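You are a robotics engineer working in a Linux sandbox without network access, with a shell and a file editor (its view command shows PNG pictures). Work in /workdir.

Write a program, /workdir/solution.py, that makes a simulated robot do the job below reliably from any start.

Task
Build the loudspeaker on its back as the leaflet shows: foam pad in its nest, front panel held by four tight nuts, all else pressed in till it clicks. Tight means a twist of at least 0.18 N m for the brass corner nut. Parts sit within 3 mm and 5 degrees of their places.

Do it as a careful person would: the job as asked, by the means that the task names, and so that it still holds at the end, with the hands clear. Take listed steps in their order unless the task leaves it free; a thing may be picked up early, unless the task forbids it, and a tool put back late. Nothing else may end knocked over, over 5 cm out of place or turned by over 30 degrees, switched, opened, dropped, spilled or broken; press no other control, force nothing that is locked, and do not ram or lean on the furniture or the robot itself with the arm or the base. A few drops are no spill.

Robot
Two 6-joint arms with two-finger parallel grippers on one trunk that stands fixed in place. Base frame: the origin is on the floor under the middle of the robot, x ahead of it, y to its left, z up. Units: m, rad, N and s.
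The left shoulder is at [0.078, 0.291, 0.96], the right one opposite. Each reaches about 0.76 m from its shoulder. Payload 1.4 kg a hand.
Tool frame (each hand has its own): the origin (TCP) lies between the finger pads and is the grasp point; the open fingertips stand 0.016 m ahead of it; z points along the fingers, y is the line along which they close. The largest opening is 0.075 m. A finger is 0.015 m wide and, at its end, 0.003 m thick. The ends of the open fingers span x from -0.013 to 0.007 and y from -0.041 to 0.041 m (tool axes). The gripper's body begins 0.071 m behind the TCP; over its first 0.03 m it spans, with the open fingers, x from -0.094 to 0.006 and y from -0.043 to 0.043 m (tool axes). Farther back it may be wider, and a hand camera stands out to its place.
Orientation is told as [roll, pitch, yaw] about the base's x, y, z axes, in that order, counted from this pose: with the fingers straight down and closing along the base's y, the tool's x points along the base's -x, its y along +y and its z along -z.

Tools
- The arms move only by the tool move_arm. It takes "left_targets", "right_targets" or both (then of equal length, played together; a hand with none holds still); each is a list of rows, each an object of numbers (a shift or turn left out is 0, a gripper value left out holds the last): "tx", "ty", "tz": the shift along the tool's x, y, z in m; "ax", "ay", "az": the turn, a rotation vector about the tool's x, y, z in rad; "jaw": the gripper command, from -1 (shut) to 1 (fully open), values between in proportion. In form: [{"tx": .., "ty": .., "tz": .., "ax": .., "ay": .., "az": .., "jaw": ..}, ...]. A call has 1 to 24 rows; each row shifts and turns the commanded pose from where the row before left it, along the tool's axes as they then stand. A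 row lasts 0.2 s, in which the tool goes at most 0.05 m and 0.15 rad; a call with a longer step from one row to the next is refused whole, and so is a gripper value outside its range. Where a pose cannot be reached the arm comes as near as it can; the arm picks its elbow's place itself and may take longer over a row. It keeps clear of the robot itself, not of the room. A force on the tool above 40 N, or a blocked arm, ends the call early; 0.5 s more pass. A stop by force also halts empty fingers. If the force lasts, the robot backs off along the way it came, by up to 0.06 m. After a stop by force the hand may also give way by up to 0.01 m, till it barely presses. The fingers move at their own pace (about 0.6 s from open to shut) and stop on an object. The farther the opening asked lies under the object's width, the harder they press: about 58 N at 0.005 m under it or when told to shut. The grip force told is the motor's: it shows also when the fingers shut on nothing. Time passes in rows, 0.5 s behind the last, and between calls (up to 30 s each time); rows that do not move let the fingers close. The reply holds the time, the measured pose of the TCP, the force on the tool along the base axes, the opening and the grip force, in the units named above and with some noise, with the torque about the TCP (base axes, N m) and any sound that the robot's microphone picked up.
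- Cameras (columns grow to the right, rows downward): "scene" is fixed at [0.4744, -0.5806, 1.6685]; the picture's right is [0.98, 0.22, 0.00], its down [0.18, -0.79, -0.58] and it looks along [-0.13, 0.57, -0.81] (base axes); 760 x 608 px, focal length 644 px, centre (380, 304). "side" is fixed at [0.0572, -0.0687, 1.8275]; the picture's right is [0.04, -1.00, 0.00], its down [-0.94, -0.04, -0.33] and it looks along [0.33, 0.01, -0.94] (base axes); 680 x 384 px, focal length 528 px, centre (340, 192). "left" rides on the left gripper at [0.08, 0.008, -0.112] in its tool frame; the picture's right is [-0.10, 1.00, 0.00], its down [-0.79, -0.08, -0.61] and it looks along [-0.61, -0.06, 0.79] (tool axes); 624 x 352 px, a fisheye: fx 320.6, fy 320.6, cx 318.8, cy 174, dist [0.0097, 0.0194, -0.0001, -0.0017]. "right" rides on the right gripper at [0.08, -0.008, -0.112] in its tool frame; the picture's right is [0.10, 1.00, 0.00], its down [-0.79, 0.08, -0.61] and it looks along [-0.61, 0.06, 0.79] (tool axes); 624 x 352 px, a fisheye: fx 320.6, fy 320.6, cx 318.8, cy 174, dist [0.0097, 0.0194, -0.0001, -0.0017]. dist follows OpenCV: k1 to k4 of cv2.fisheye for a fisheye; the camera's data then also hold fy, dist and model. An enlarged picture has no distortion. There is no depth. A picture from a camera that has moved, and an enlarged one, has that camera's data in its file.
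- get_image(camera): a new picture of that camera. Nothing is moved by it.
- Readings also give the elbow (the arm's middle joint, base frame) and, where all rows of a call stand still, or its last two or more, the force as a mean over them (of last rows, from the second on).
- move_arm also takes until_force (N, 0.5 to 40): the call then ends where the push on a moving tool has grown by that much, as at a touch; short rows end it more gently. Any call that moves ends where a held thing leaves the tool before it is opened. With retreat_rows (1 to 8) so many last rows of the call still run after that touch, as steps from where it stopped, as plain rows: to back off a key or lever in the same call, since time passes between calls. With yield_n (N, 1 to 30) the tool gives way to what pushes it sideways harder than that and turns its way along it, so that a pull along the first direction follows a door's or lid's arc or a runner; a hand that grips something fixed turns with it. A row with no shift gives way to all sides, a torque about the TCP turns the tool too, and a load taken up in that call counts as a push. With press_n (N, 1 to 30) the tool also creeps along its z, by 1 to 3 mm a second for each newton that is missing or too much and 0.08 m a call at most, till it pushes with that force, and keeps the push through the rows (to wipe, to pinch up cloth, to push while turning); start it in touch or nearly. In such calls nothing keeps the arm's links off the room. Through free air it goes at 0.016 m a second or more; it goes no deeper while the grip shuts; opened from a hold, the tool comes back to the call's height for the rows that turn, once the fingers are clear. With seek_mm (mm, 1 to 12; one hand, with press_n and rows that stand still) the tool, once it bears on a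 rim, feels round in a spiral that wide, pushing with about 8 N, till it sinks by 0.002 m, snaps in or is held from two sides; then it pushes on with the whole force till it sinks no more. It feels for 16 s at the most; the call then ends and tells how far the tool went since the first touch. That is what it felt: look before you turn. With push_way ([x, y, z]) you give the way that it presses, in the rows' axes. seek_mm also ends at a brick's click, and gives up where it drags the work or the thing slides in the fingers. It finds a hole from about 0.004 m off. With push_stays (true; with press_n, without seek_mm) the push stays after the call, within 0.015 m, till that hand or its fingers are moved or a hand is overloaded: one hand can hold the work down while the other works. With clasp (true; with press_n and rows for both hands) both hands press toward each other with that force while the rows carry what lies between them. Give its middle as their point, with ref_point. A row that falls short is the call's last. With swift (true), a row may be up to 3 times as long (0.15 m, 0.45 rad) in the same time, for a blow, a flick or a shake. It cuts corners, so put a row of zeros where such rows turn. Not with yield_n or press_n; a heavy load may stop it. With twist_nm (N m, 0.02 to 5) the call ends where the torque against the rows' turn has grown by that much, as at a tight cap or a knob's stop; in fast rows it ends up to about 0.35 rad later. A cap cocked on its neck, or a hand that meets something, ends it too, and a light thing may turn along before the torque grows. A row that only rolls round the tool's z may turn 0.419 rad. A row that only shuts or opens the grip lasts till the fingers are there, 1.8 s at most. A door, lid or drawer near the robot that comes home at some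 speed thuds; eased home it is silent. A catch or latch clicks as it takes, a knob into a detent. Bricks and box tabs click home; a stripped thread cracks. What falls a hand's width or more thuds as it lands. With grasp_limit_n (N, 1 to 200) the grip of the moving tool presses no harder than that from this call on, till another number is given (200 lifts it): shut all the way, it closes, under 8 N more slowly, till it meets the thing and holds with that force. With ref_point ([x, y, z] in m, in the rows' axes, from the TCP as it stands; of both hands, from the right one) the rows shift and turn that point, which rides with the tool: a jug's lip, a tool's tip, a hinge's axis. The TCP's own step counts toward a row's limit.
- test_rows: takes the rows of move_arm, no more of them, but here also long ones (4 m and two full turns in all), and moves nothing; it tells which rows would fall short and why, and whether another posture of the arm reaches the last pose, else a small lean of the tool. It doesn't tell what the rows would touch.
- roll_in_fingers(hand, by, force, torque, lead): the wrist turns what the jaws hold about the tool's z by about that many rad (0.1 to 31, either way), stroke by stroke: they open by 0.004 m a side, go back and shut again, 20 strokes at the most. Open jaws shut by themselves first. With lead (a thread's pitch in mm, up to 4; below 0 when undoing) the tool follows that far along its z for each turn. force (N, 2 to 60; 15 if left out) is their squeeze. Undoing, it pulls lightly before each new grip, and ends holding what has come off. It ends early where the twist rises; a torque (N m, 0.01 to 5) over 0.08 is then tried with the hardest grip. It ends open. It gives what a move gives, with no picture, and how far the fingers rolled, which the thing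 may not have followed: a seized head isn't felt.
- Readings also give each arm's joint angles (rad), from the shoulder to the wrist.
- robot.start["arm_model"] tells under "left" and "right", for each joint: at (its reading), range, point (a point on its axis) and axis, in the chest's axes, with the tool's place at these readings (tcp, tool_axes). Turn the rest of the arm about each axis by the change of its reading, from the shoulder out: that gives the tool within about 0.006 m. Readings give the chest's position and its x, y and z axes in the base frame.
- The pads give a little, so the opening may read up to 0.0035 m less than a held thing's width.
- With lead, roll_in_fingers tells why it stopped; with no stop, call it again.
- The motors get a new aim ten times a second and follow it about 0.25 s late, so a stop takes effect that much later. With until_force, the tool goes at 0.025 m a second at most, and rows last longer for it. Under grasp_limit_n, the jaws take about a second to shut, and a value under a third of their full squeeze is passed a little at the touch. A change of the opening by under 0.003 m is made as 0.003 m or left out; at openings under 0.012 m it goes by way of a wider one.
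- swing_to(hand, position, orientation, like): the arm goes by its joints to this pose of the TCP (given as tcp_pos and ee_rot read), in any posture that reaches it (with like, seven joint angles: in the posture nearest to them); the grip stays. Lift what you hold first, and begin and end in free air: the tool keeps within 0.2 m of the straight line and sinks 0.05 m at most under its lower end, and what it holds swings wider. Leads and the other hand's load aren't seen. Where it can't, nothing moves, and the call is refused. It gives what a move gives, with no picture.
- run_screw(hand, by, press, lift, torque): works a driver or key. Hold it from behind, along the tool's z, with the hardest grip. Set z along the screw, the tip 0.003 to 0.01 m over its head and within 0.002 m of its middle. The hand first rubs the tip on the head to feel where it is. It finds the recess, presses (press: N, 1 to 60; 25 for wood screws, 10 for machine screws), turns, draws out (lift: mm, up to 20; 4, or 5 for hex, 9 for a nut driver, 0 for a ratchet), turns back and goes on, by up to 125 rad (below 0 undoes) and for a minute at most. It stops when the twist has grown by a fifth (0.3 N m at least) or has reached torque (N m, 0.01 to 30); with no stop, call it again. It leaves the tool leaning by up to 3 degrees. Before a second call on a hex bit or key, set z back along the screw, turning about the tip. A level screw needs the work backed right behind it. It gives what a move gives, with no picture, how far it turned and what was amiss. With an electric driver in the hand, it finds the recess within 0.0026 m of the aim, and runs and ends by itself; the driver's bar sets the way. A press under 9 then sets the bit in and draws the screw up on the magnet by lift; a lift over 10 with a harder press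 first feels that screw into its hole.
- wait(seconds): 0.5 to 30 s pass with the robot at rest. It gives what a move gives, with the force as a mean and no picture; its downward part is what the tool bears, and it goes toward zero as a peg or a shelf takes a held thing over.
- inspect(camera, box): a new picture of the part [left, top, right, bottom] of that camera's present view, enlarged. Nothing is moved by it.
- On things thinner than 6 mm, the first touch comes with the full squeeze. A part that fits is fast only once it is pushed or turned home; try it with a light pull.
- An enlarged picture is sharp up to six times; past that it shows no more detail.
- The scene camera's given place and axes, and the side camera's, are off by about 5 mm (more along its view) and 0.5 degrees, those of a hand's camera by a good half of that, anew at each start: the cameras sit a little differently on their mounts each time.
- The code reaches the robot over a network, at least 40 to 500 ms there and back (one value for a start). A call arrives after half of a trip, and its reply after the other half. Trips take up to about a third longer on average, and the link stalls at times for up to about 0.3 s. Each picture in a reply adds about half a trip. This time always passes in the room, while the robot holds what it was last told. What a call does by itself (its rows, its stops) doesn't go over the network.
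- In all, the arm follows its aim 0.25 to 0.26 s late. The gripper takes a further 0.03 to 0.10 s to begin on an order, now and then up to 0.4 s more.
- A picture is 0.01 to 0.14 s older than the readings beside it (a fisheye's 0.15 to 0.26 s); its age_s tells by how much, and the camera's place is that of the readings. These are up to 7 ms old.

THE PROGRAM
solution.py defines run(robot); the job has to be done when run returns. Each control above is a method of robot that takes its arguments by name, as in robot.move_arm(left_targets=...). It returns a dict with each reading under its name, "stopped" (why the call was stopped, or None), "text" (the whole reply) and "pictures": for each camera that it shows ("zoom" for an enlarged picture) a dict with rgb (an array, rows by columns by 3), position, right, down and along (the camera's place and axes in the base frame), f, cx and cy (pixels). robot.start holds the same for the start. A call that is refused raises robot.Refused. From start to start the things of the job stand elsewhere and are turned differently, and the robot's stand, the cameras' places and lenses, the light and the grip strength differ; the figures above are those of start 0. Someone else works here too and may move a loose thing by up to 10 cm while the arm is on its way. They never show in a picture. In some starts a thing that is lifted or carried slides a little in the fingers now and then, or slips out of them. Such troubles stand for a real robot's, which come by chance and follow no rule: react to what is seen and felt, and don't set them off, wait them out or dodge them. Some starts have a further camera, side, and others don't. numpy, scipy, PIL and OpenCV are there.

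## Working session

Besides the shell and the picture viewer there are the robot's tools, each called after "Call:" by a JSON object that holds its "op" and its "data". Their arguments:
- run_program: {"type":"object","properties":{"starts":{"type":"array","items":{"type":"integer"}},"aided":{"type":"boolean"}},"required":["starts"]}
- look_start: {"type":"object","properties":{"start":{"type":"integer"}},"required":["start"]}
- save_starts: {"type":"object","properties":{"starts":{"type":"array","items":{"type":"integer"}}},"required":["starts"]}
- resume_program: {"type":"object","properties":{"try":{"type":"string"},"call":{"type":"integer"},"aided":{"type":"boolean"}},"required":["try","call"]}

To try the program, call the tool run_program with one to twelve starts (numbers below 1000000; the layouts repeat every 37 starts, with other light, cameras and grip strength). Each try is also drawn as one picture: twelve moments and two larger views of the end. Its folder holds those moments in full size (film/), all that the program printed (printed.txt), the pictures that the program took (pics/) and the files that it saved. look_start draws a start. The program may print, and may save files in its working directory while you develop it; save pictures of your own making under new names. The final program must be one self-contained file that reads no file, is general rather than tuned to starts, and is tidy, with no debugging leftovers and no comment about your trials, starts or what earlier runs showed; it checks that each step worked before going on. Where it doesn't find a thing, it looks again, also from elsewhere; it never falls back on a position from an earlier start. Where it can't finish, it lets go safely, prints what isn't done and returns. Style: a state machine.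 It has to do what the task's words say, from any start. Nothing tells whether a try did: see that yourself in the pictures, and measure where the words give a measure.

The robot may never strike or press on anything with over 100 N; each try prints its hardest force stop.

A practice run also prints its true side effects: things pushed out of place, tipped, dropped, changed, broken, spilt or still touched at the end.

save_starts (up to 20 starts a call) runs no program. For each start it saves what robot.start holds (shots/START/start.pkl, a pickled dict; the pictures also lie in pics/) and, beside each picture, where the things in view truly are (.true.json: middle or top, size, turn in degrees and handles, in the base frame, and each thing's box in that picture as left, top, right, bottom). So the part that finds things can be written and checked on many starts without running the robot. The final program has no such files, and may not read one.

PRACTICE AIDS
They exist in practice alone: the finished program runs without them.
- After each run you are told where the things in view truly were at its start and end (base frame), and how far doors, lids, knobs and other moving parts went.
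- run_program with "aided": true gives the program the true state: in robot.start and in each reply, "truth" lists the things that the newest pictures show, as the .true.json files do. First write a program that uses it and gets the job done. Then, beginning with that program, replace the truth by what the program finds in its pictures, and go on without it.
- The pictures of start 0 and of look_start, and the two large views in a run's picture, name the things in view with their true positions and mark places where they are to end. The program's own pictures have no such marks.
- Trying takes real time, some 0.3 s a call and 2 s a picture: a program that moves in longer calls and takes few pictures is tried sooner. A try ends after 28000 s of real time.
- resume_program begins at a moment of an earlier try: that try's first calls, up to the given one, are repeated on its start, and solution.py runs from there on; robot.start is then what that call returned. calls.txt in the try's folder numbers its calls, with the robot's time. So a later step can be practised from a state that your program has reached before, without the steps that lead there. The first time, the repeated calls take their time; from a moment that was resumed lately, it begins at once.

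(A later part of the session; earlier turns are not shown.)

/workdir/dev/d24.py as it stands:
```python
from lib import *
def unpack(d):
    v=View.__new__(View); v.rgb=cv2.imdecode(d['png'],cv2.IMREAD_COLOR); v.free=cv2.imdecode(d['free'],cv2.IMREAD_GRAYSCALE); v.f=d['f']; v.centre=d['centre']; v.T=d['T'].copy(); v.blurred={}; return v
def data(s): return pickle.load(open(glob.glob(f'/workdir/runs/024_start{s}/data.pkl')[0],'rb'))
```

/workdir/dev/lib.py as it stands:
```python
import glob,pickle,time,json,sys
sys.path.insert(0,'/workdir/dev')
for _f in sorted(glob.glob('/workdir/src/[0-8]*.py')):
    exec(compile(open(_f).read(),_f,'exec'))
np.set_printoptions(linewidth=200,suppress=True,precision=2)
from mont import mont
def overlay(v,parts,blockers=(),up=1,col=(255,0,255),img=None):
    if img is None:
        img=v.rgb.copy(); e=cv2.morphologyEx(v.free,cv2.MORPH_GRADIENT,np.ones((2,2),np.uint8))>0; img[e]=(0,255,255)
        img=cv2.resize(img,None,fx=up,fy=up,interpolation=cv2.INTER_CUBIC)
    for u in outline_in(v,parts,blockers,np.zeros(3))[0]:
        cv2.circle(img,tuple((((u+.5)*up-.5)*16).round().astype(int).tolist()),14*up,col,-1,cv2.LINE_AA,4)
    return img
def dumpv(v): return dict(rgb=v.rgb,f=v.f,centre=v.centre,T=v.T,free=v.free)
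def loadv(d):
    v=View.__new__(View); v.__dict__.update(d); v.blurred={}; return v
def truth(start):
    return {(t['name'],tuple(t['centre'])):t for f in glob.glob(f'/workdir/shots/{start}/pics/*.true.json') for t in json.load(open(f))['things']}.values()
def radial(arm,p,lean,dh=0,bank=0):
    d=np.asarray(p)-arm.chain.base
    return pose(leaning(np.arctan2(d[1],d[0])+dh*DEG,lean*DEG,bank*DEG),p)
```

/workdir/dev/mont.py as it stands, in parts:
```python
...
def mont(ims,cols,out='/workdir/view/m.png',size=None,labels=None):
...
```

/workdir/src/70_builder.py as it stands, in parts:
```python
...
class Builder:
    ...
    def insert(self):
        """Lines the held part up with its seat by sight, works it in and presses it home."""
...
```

```bash
cd /workdir && cat > dev/st.py <<'E'
import sys,glob,re,collections
rubs=collections.defaultdict(list)
for f in sorted(glob.glob('/workdir/runs/%s*/log.txt'%sys.argv[1])):
    kind=None
    for l in open(f):
        if l[0].isupper():
            w=l.split(); kind=w[1] if w[0]=='INSERT' else None
            if kind: rubs[kind].append(''); n=0
        elif kind:
            if l.startswith('   rub'): n+=1
            if l.startswith('   in '): rubs[kind][-1]+='%d,'%n; n=0
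            if 'TROUBLE' in l: rubs[kind][-1]+='X'
            if 'heard' in l and 'snap' in l: rubs[kind][-1]+='s'
for k,v in rubs.items(): print(k,*v)
E
python3 dev/st.py 028; dev/lg 028_start9 '^LOOK ring' 48 '^   (back|jaw)|^PLAN|^RECOVER|^ring:'
```

```text
crossover 4,0,s 2,2,s 4,0,s
capacitor 5,0,s 4,0,s 8,0,s
foam 0,0, 1,0, 1,0,
panel 2,0, 0,0, 0,0, 4,0, 5,0, 4,0, 3,0,
nut X 6, 0, 15, X 17, 2, 16, 1, X X X X X X
tube 0,0, 2,0, 3,0, 1,0, 4,0, 1,0, 1,0, 1,0,
tweeter 0,0,s 4,0,s 4,0, 4,0,s
woofer 1,X 1,8,s 4,0,s 4,0,s
ring 0,0, 0,0, 1,0, 1,0, 1,0, 0,0, X 0,0, 0,0, 0,0, 0,0, 0,0, 0,0, 1,0, X X X X X 0,0, 0,0, 0,0, 0,0, 0,0, 0,0, 10,4,
LOOK ring c307 t569
see ring r 105/-10/0 0.78 moved [0.5 0.3 1.3] 0.1deg tilt 0 err [-1.7 0.3 -0.6] y-90 t0 #51
plan ring right 2.0 final -90/0/0 -60/0/0 G [2.0 -46.5 20.0] open [31.0 31.0]
PICK ring c311 t576
see ring r -90/0/1 0.83 moved [-1.0 0.3 0.0] 0.2deg tilt 0 err [-0.7 0.0 -0.6] y-90 t0 #52
trim -90/0/0 [0.4 0.9 -0.3] -> [0.4 0.9 -0.3] 0 calls
see ring r -90/0/0 0.84 moved [0.2 -1.5 0.3] 0.3deg tilt 1 err [-0.6 0.5 0.1] y-91 t0 #53
INSERT ring c321 t595
held 0.86 [0.4 0.2 -0.2 -0.1 3.7 0] w 8.3 err [0.5 -0.7 -0.4] y-61 t1 #54
cabinet 0.62/514 [-0.5 1.8 0.9] [0.9 -1.8 3.6] total [-0.6 1.7 -1.4] #55
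held 0.86 [-0.3 -0.2 -0.1 1.5 -1.8 0.0] w 8.3 err [-0.2 -0.3 0.0] y-62 t0 #56
cabinet 0.60/477 [-0.4 0.3 0.7] [0.8 -1.5 1.1] total [-0.8 2.1 -0.3] #57
trim -60/0/0 [0.2 0.3 4.3] -> [0.2 0.3 4.3] 0 calls
lower [0.2 -0.9 1.4]
in [0.2 -0.9 1.4]
in [0.3 -0.2 1.6]
push 4 [-1.4 -1.3 0.6] [-0.3 -0.3  4.1]
push 9 [-2.1 -2.1 -1.8] [ 0.6 -0.2 10.1]
push 15 [-3.2 -2.0 -2.9] [ 0.9  0.9 17.4]
push 21 [-5.0 -3.5 -5.8] [ 1.5  0.5 24.3]
push 27 [-6.0 -5.1 -11.8] [ 1.3  0.9 28.4]
push 32 [-6.7 -5.4 -13.0] [ 1.2  0.6 34.2]
CHECK ring c341 t625
cabinet 0.66/461 [-0.5 -1.3 0.1] [1.3 1.5 -0.8] total [-1.5 0.9 -1.1] #58
see ring l 74/-10/0 0.75 moved [0.9 -2.3 -0.6] 0.4deg tilt 0 err [0.2 0.6 1.4] y-63 t0 at [-37.0 1.0 103.5] #59
PRESS ring c345 t634
see ring l -140/0/0 0.80 moved [0.3 -0.7 -0.1] 0.3deg tilt 0 err [-0.1 1.3 1.5] y-63 t0 at [-37.0 1.0 103.5] #60
trim -140/1/0 [0.7 1.6 2.3] -> [-0.2 -0.2 2.0] 3 calls
push 4 [-44.9 12.6 9.0] [-0.4 -0.4  3.3]
push 9 [-45.9 13.1 7.8] [-0.1  1.3 10.3]
push 15 [-45.8 13.3 7.0] [ 0.3  0.1 16.1]
push 21 [-47.7 14.0 4.5] [ 1.  -0.2 22.9]
push 27 [-50.4 12.5 -0.1] [ 1.9 -0.1 29.5]
push 32 [-50.6 12.3 -1.2] [ 0.1  0.3 33.3]
CHECK ring c362 t666
cabinet 0.66/452 [0.4 -0.5 0.3] [1.7 1.0 0.9] total [-1.2 0.7 -0.2] #61
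see ring l 75/-10/0 0.71 moved [-0.1 0.8 0.3] 0.3deg tilt 0 err [0.0 0.5 1.2] y-63 t0 at [-37.0 1.0 103.5] #62
PRESS ring c366 t673
see ring l -140/0/0 0.78 moved [0.0 -0.4 -0.2] 0.3deg tilt 0 err [0 0.9 1.4] y-63 t0 at [-37.0 1.0 103.5] #63
trim -140/1/0 [-0.3 1.2 2.5] -> [1.1 -0.4 3.0] 1 calls
push 4 [-44.8 12.9 9.0] [ 0.1 -0.2  5.1]
push 9 [-45.9 13.3 7.7] [ 1.3  1.  10.3]
push 15 [-46.1 13.4 6.8] [ 1.6 -0.5 16.6]
push 21 [-48.0 14.3 4.6] [ 1.4  0.6 22.9]
push 27 [-49.1 15.3 -0.2] [ 0.1  0.1 28. ]
push 32 [-49.4 14.6 -1.2] [ 1.1  0.  32.3]
CHECK ring c381 t702
cabinet 0.68/439 [-0.1 -0.1 0.2] [1.1 0.9 -0.2] total [-1.4 0.6 -0.5] #64
```

```bash
cd /workdir && ls view pics | head -40 | tr '\n' ' '; python3 - <<'E'
import sys,pickle; sys.path.insert(0,'dev')
from d24 import *
ims=[unpack(pickle.load(open(f'/workdir/runs/028_start9/v{n:03d}.pkl','rb'))).rgb for n in (48,57,59,60)]
mont(ims,2,size=620)
E
grep -n "heard" runs/028_start[6789]/log.txt | cut -c1-90
```

```text
pics:  view: a.jpg a.png b.png fs0.png fs6.png m.jpg m.png runs/028_start6/log.txt:98:      ! 157 heard: snap
runs/028_start6/log.txt:130:      ! 208 heard: snap
runs/028_start6/log.txt:177:      ! 264 heard: snap
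runs/028_start7/log.txt:88:      ! 139 heard: snap
runs/028_start7/log.txt:175:      ! 263 heard: snap
runs/028_start7/log.txt:203:      ! 297 heard: snap
runs/028_start7/log.txt:273:      ! 381 heard: snap
runs/028_start8/log.txt:89:      ! 143 heard: snap
runs/028_start8/log.txt:120:      ! 189 heard: snap
runs/028_start8/log.txt:160:      ! 248 heard: snap
runs/028_start8/log.txt:188:      ! 287 heard: snap
runs/028_start9/log.txt:97:      ! 157 heard: snap
runs/028_start9/log.txt:140:      ! 230 heard: snap
runs/028_start9/log.txt:167:      ! 267 heard: snap
runs/028_start9/log.txt:196:      ! 303 heard: snap
```

View /workdir/view/m.png

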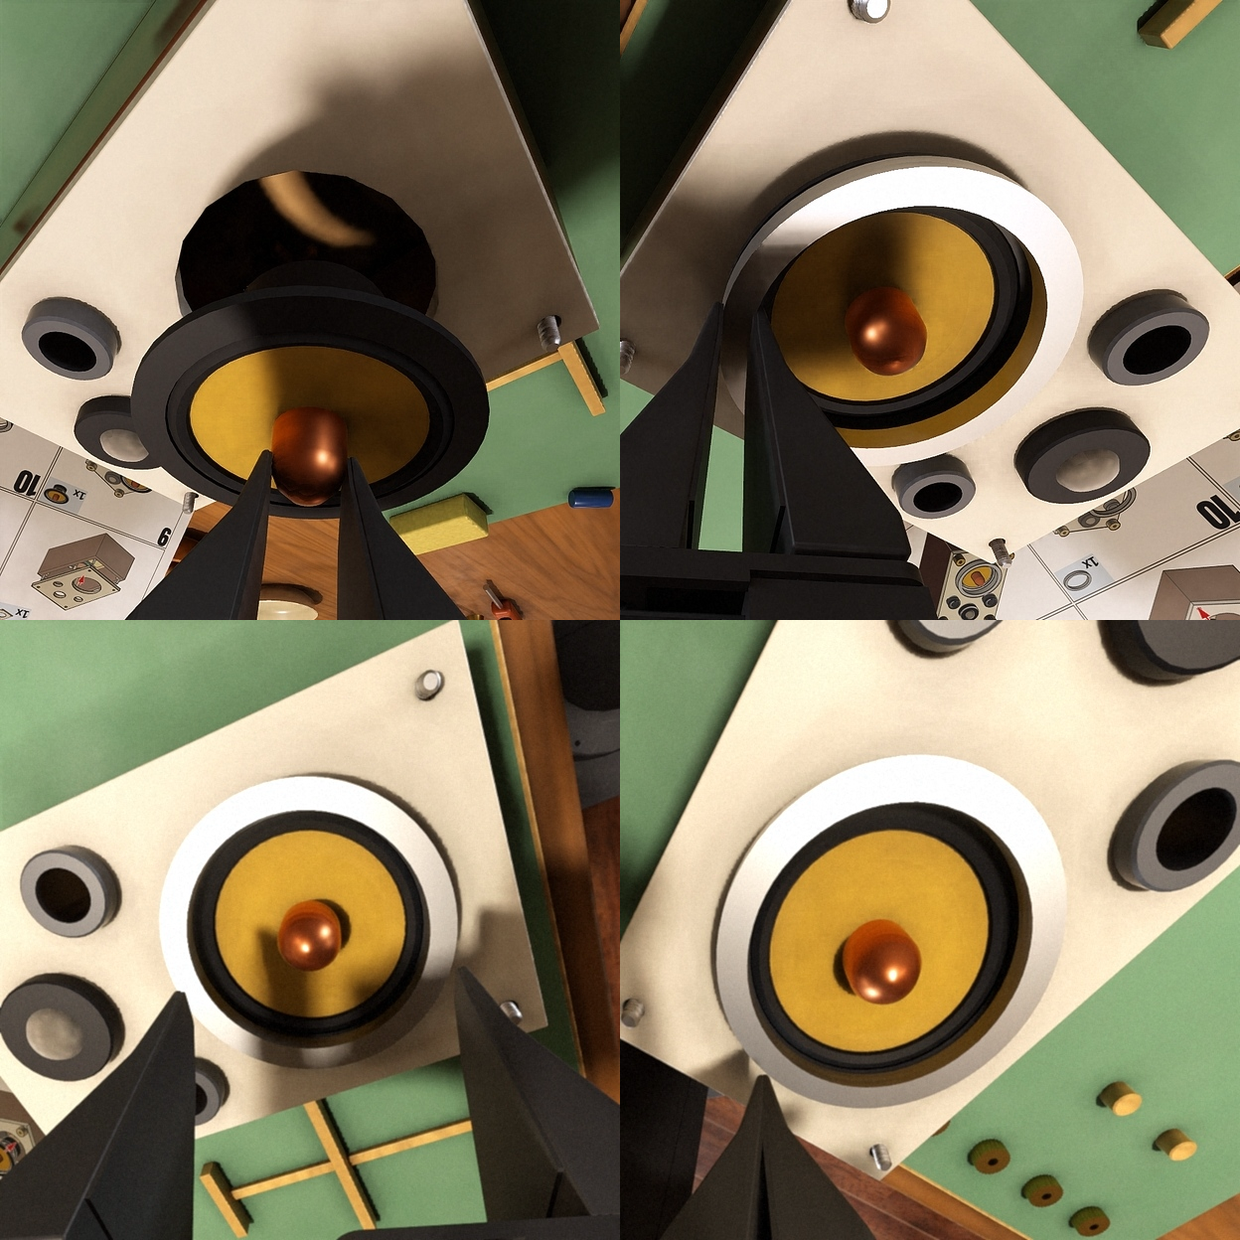

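```bash
cd /workdir && ls && wc -l src/* && cat solution.py && ls tries 2>/dev/null | tail -15
```

```text
build.py
dev
pics
runs
shots
solution.py
src
start0
tools_sum.py
view
   133 src/10_math.py
   301 src/20_vision.py
   138 src/30_models.py
   413 src/40_arm.py
   216 src/50_scene.py
   201 src/55_find.py
   222 src/60_plan.py
   197 src/65_bench.py
   394 src/70_builder.py
     4 src/90_main.py
  2219 total
import sys,os; sys.path.insert(0,'/workdir/dev')
import harness
def run(robot):
    s=int(os.getcwd().split('start')[-1].split('_')[0])
    inner=('crossover','capacitor','foam'); top=('tube','tweeter','woofer','ring')
    harness.main(robot,skip=('panel','nut')+top if s<3 else inner+top if s<6 else inner+('nut',),limit=5)
```

```bash
cd /workdir && cat src/70_builder*
```

```text
# ---------------------------------------------------------------- the state machine

State = Enum("State", "SURVEY CHOOSE SEARCH LOOK PLAN PICK SET_DOWN INSERT CHECK PRESS SCREW TIGHTEN RECOVER FINISH DONE")
MAX_TROUBLES, MAX_STATES = 14, 120
PRESS_FORCES = (4, 9, 15, 21, 27, 32)
RUNNING_GRIP, SEATING_TWIST, TIGHT_TWIST = 14, 0.15, 0.33
FREE_THREAD = 0.006


class Step:
    """A step of the leaflet, and how it has gone so far."""

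    def __init__(self, name, seat):
        self.name, self.seat = name, shift(np.array(seat) * MM)
        self.troubles = self.states = self.searches = self.presses = self.deliveries = self.false_stops = 0
        self.clicks, self.last_seen, self.stroke, self.unconfirmed = None, None, None, False


class Builder:
    """Each state is a method that does one thing, checks it and returns the next state."""

    def __init__(self, robot):
        self.bench, self.steps = Bench(robot), [Step(*step) for step in LEAFLET]
        self.thing = self.move = self.trouble = None
        self.final = self.aside = self.surveyed = False

    @property
    def scene(self):
        return self.bench.scene

    @property
    def step(self):
        return self.steps[0]

    @property
    def seat(self):
        return self.scene.cabinet.T @ self.step.seat

    @property
    def clicked(self):
        return self.thing.kind.clicks and self.step.clicks is not None and self.bench.link.clicks > self.step.clicks

    def run(self, state=State.SURVEY):
        while state is not State.DONE:
            try:
                state = self.enter(state)
            except Exception as trouble:
                self.trouble, state = trouble, State.RECOVER
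                self.step.troubles += 1

    def enter(self, state):
        if self.steps:
            self.step.states += 1
            if self.step.states > MAX_STATES or self.step.troubles > MAX_TROUBLES:
                state = State.FINISH
        return getattr(self, state.name.lower())()

    def survey(self):
        """Finds the board, learns where the hands truly are, and finds the parts."""
        self.bench.find_board()
        views = self.bench.calibrate()
        self.bench.take_stock(views + self.bench.tiles(), [step.name for step in self.steps])
        self.surveyed = True
        return State.CHOOSE

    def choose(self):
        """Takes up the leaflet's next step with the handiest part for it."""
        if not self.steps:
            return State.FINISH
        things = self.scene.loose(self.step.name)
        if not things:
            return State.SEARCH
        self.thing = min(things, key=lambda thing: thing.failures + np.linalg.norm(thing.middle - self.seat[:3, 3]))
        self.aside = False
        return State.LOOK

    def search(self):
        """Looks for a missing part: round the place where it was last seen, and next time all over the table."""
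        bench, step = self.bench, self.step
        step.searches += 1
        if step.last_seen is not None and step.searches % 2:
            views = bench.views_round(step.last_seen)
        else:
            views = [view for arm in bench.arms for view in bench.outlooks(arm)] + bench.tiles()
            self.scene.things = [thing for thing in self.scene.things if thing.seated or thing is self.scene.panel]
            step.troubles += 2
            if step.searches > 3:
                bench.mirages.clear()
        bench.take_stock(views, [step.name for step in self.steps])
        return State.CHOOSE

    def look(self):
        """Finds how the part lies; of the capacitor also which end is the silver one."""
        bench, thing = self.bench, self.thing
        if thing.misses > 2 or not (bench.examine(thing) or bench.examine(thing, unit(Z + np.cross(Z, bench.arm.T[:3, 0])))):
            self.scene.things.remove(thing)
            bench.mirages.append((thing.kind, thing.middle))
            self.step.last_seen = thing.middle
            return State.SEARCH
        if thing.kind.name == "capacitor":
            near = thing.T[:3, 2] * np.sign(thing.T[:3, 2] @ (bench.arm.chain.base - thing.middle))
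            for end in (near, -near):
                if thing.up < 0.5:
                    bench.examine(thing, unit(end + 0.5 * Z))
        return State.PLAN

    def plan(self):
        """Plans the part's next move. If there is none, another part is tried, or a neighbour is put aside."""
        thing = self.thing
        self.step.deliveries = self.step.presses = 0
        try:
            self.move, self.final = plan_move(self.scene, self.bench.arms, thing, None if self.aside else self.seat)
        except NoWay as trouble:
            thing.failures += 1
            self.trouble, self.step.troubles = trouble, self.step.troubles + 1
            near = [other for other in self.scene.things if not other.seated and other.failures < thing.failures
                    and other is not self.scene.panel and np.linalg.norm(other.middle - thing.middle) < other.kind.reach + 0.07]
            if self.aside or not near or any(other.failures < thing.failures for other in self.scene.loose(self.step.name)):
                return State.CHOOSE
            self.thing, self.aside = min(near, key=lambda other: np.linalg.norm(other.middle - thing.middle)), True
            return State.LOOK
        return State.PICK

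    def pick(self):
        """Looks once more from just above the part, grips it and lifts it."""
        bench, thing, move, planned = self.bench, self.thing, self.move, self.thing.T
        arm, kind = move.arm, thing.kind
        bench.travel(arm, shift(0, 0, PICK_LIFT) @ move.pick.T, move.pick.opening)
        self.step.unconfirmed = not bench.sight_resting(arm, thing) and not self.step.unconfirmed
        T = bench.goal = thing.T @ inv(planned) @ move.pick.T
        change = gap(move.pick.T, T)
        if self.step.unconfirmed:
            return State.LOOK
        if np.linalg.norm(change[:3]) > 0.005 or np.linalg.norm(change[3:]) > 10 * DEG:
            return State.PLAN
        arm.glide(shift(0, 0, 0.012) @ T)
        arm.glide(T, pace=0.3)
        arm.trim(np.zeros(3), T[:3, 3], 0.0012, tries=3)
        arm.set_opening(0, grasp_limit_n=kind.grip)
        if not 0.55 * move.width < arm.opening < move.width + 0.007:
            thing.misses += 1
            raise Lost(f"the fingers missed the {kind.name}")
        thing.T = pinched(thing, move.G, arm.T)
        if not kind.soft:
            bench.sight_resting(arm, thing, tilt=0.02)
        arm.held, arm.H, arm.calibration.load = thing, inv(arm.T) @ thing.T, kind.weight
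        arm.rise(PICK_LIFT)
        self.check_hold()
        return State.INSERT if self.final else State.SET_DOWN

    def check_hold(self):
        if self.move.arm.opening < 0.5 * self.move.width:
            raise Trouble(f"the {self.thing.kind.name} has slipped out of the fingers")

    def hand_for(self, T):
        """The hand's pose, as near as may be to the planned one, that puts the held part at T."""
        kind, H, planned = self.thing.kind, self.move.arm.H, self.move.place.T
        if kind.turns:
            return min(T @ kind.spins() @ inv(H), key=lambda hand: np.linalg.norm(gap(hand, planned)[3:]))
        R = swing((planned @ H)[:3, 2], T[:3, 2]) @ planned[:3, :3]
        return pose(R, moved(T, kind.middle) - R @ moved(H, kind.middle))

    def let_go(self):
        arm = self.move.arm
        arm.calibration.load = 0.0
        arm.relax()
        self.thing.T, arm.held = arm.T @ arm.H, None
        arm.set_opening(self.move.place.opening, grasp_limit_n=200)
        arm.rise(0.03)

    def set_down(self):
        """Puts the part down, to take it anew or to have it out of the way."""
        arm, kind, place = self.move.arm, self.thing.kind, self.move.place.T @ inv(self.move.G)
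        self.bench.travel(arm, shift(0, 0, 0.02) @ self.hand_for(place))
        self.check_hold()
        self.bench.sight_held(arm)
        arm.glide(shift(0, 0, 0.005) @ self.hand_for(place))
        arm.glide(shift(0, 0, -0.002) @ self.hand_for(place), pace=0.15, free=False)
        for _ in range(2):
            height = (moved(arm.T @ arm.H, kind.middle) - moved(place, kind.middle))[2]
            if height > 0.0015:
                arm.lower(arm.H[:3, 3], height + 0.001)
        if height > 0.004:
            arm.barred.append(self.bench.goal)
        self.let_go()
        self.thing.T = shift(0, 0, (moved(place, kind.middle) - self.thing.middle)[2]) @ self.thing.T
        return State.CHOOSE if self.aside else State.LOOK

    def insert(self):
        """Lines the held part up with its seat by sight, works it in and presses it home."""
        bench, step, kind, arm = self.bench, self.step, self.thing.kind, self.move.arm
        step.deliveries += 1
        step.clicks = bench.link.clicks
        bench.travel(arm, self.hand_for(shift(0, 0, kind.entry + HOVER) @ self.seat))
        self.check_hold()
        seat = self.sight_seat(arm)
        arm.glide(self.hand_for(shift(0, 0, kind.entry + 0.004) @ seat), pace=0.3)
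        seat, tip = self.sight_seat(arm), arm.H[:3, 3]
        arm.trim(tip, seat[:3, 3] + kind.entry * Z, 0.0005, self.hand_for(seat)[:3, :3] if kind.turns else None, (0.002, 0.006))
        arm.lower(tip, moved(arm.T, tip)[2] - seat[2, 3] - max(kind.entry - 0.0045, -0.0005))
        self.work_in(seat, max(kind.entry - 0.0035, 0.002))
        if kind.name != "nut":
            arm.glide(self.hand_for(shift(0, 0, kind.short) @ seat), pace=0.15, free=False)
            self.work_in(seat, kind.short + 0.0025)
            if not kind.short:
                self.bear_on(arm, tip, PRESS_FORCES if kind.clicks else (3,))
        self.let_go()
        return State.SCREW if kind.name == "nut" else State.CHECK

    def sight_seat(self, arm):
        if arm.held:
            self.bench.sight_held(arm)
        return self.bench.sight_cabinet(arm, self.seat[:3, 3]) @ self.step.seat

    def work_in(self, seat, height):
        """Rubs the held part to and fro over its seat, in a widening spiral, till it has sunk to that height."""
        arm, kind, tip, drag = self.move.arm, self.thing.kind, self.move.arm.H[:3, 3], 0.2
        for count in range(24):
            here = moved(arm.T, tip)
            if here[2] - seat[2, 3] < height or self.clicked:
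                return
            move = (seat[:3, 3] - here + turn(Z * 2.4 * count) @ X * 0.0005 * np.sqrt(count)) * [1, 1, 0]
            move += 0.001 * unit(move)
            angle = gap(arm.T, self.hand_for(seat))[5] + 0.0004 / kind.reach * (count % 3 - 1) if kind.turns else None
            force = 2 + count % 4 // 3 * 2
            arm.rub(tip, move, angle, force, drag * force)
            drag = np.clip(drag + 50 * (here + move - moved(arm.T, tip)) @ unit(move), 0, 0.8)
        raise Trouble(f"the {kind.name} does not go in")

    def bear_on(self, arm, point, forces):
        """Pushes down harder and harder, till the part clicks or the hand slides off."""
        start = moved(arm.T, point)
        for force in forces:
            if self.clicked or np.linalg.norm(moved(arm.T, point) - start) > 0.007 + self.thing.kind.short + 0.0007 * force:
                break
            arm.push(point, force)
        arm.relax()

    def check(self):
        """A click tells that the part is home; without one, it is looked at."""
        bench, thing, kind = self.bench, self.thing, self.thing.kind
        if self.clicked:
            return self.done()
        arm, on_studs = bench.face(thing), thing is self.scene.panel
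        seat = self.seat if on_studs else self.sight_seat(arm)
        if not bench.sight_resting(arm, thing, lift=0.003, tilt=0.03, perhaps=seat):
            return State.LOOK
        aside, above = np.linalg.norm((thing.middle - moved(seat, kind.middle))[:2]), thing.T[2, 3] - seat[2, 3]
        turned = min(np.linalg.norm(gap(T, thing.T)[3:]) for T in seat @ kind.spins()) if kind.turns else tilt_of(thing.T)
        aside -= 0.003 * on_studs
        if not kind.clicks and aside < 0.0025 and above < 0.0025 and turned < 3.5 * DEG and tilt_of(thing.T) < 0.003 / kind.reach:
            return self.done()
        pressable = aside < 0.004 and above < kind.entry + 0.002 and turned < 15 * DEG
        return State.PRESS if pressable and self.step.presses < 3 else State.PLAN

    def press(self):
        """Presses the part home with the fingertips."""
        thing, kind, before = self.thing, self.thing.kind, self.thing.T
        self.step.presses += 1
        arm, T = plan_press(self.scene, self.bench.arms, thing)
        self.bench.travel(arm, shift(0, 0, 0.015) @ T, kind.press.opening)
        self.bench.sight_resting(arm, thing)
        T = shift((thing.T - before)[:3, 3]) @ T
        arm.glide(shift(0, 0, 0.004) @ T, pace=0.3)
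        arm.trim(FINGERTIP, moved(T, FINGERTIP), 0.0008, above=(0.002, 0.004), tries=3)
        arm.glide(shift(0, 0, min(self.seat[2, 3] - thing.T[2, 3], 0)) @ T, pace=0.15, free=False)
        self.bear_on(arm, FINGERTIP, PRESS_FORCES if kind.clicks else (3, 6))
        arm.rise(0.03)
        return State.CHECK

    def done(self):
        self.thing.T, self.thing.seated = self.seat, True
        self.steps.pop(0)
        return State.CHOOSE

    def sight_nut(self):
        """The pose of the nut's seat as the turning arm sees it, and how high the nut still stands above it."""
        nut, step = self.thing, self.step
        if step.stroke is None:
            nut.T = shift(0, 0, FREE_THREAD) @ self.seat
            step.stroke = plan_stroke(self.scene, self.bench.arms, nut, self.seat)
        stroke, arm = step.stroke, step.stroke.arm
        if arm is not self.bench.arm or np.linalg.norm(arm.T[:3, 3] - nut.middle) > 0.02:
            self.bench.travel(arm, on_nut(stroke, nut.T[:3, 3] + 0.012 * Z, stroke.middle), NUT_OPENING)
        seat = self.sight_seat(arm)
        T = shift(0, 0, nut.T[2, 3] - self.seat[2, 3]) @ seat
        found = refine([arm.look("close", at=nut.middle)], nut.kind, T, self.scene.parts(nut), 0.0003, 0.003)
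        if found.score < SEEN:
            step.stroke = None
            raise Lost("the nut is not on its stud")
        height = found.T[2, 3] - seat[2, 3]
        nut.T = shift(0, 0, height) @ self.seat
        return seat, height

    def screw(self):
        """Runs the nut down with a few strokes of a light grip, till it bears on the panel."""
        seat, height = self.sight_nut()
        stroke, arm = self.step.stroke, self.step.stroke.arm
        if height > FREE_THREAD + 0.003:
            self.step.stroke = None
            return State.PLAN
        span = stroke.first - stroke.last
        for _ in range(int(np.clip(2.5 * 2 * np.pi / span, 3, 6))):
            base = seat[:3, 3] + max(height, 0) * Z
            back = nut_arc(stroke, base, heading_of(arm.T, stroke.middle), stroke.first, hop=0.004)
            arm.play([arm.q + arm.lead(STILL)] + arm.sweep(back), rest=3, pace=2.5, opening=NUT_OPENING, then=0.015,
                     swift=True, grasp_limit_n=RUNNING_GRIP)
            try:
                arm.play(arm.sweep(nut_arc(stroke, base, stroke.first, stroke.last), push=2 if height > 0.004 else 0.5),
                         pace=2.5, swift=True, twist_nm=SEATING_TWIST + 0.04 * self.step.false_stops)
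            except OutOfReach:
                raise
            except Stopped:
                self.off_nut(arm)
                return State.TIGHTEN
            height -= span / (2 * np.pi) * MM
        self.thing.T = shift(0, 0, max(height, 0)) @ self.seat
        arm.play([arm.q + arm.lead(STILL)], rest=1, opening=NUT_OPENING)
        return State.SCREW

    def off_nut(self, arm):
        arm.play([arm.q + arm.lead(STILL)], rest=1, opening=NUT_OPENING)
        arm.rise(0.022)

    def tighten(self):
        """Turns the nut slowly with the full grip. It is tight once it has twice stood the twist."""
        seat, height = self.sight_nut()
        stroke, arm = self.step.stroke, self.step.stroke.arm
        if height > 0.0015:
            self.step.false_stops += 1
            return State.SCREW
        half = min(22 * DEG, (stroke.first - stroke.last) / 2)
        poses = on_nut(stroke, seat[:3, 3], stroke.middle + np.linspace(half, -half, 22))
        for _ in range(2):
            arm.glide(shift(0, 0, 0.008) @ poses[0])
            arm.glide(poses[0], pace=0.3)
            arm.trim(np.zeros(3), poses[0][:3, 3], 0.0012, tries=3)
            arm.set_opening(0, grasp_limit_n=200)
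            if not 0.017 < arm.opening < 0.026:
                raise Trouble("the fingers missed the nut")
            grip, tight = inv(poses[0]) @ arm.T, False
            try:
                arm.follow([arm.joints(T @ grip) for T in poses[1:]], rest=0, twist_nm=TIGHT_TWIST)
            except Stopped as stop:
                tight = "torque" in str(stop)
            self.off_nut(arm)
            if not tight:
                return State.SCREW
        return self.done()

    def recover(self):
        """Backs the hand off after a trouble, and finds the state to go on from."""
        bench, arm, trouble = self.bench, self.bench.arm, self.trouble
        print(f"{self.step.name}: {trouble}")
        arm.read(bench.link("wait", seconds=1))
        if isinstance(trouble, OutOfReach):
            arm.barred.append(bench.goal)
            self.step.stroke = None
        if arm.held and arm.opening < 0.5 * self.move.width:
            arm.held.T = self.scene.dropped(arm.held.kind, arm.T @ arm.H)
            arm.held, arm.calibration.load = None, 0.0
        arm.relax()
        if not arm.held:
            arm.set_opening(arm.opening + 0.012, grasp_limit_n=200)
        arm.rise(0.03)
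        if not self.surveyed:
            self.step.troubles += 3
            return State.SURVEY
        if arm.held:
            if not self.final or self.step.deliveries > 2 or isinstance(trouble, OutOfReach):
                self.move, self.final = self.move._replace(place=self.move.pick), False
            return State.INSERT if self.final else State.SET_DOWN
        if self.thing not in self.scene.things or self.thing.seated:
            return State.CHOOSE
        if np.linalg.norm((self.thing.T - self.seat)[:2, 3]) < 0.005 and not self.aside and not isinstance(trouble, Lost):
            return State.SCREW if self.step.name == "nut" else State.CHECK
        return State.LOOK

    def finish(self):
        """Lets go of what is still held, takes the hands clear and tells what is not done."""
        for arm in self.bench.arms:
            with suppress(Exception):
                if arm.held:
                    self.move = self.move._replace(place=self.move.pick)
                    self.set_down()
            with suppress(Exception):
                self.bench.park(arm)
        if self.steps:
            print(f"Not done: {', '.join(step.name for step in self.steps)} ({self.trouble})")
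        else:
            print("The loudspeaker is built.")
        return State.DONE
```

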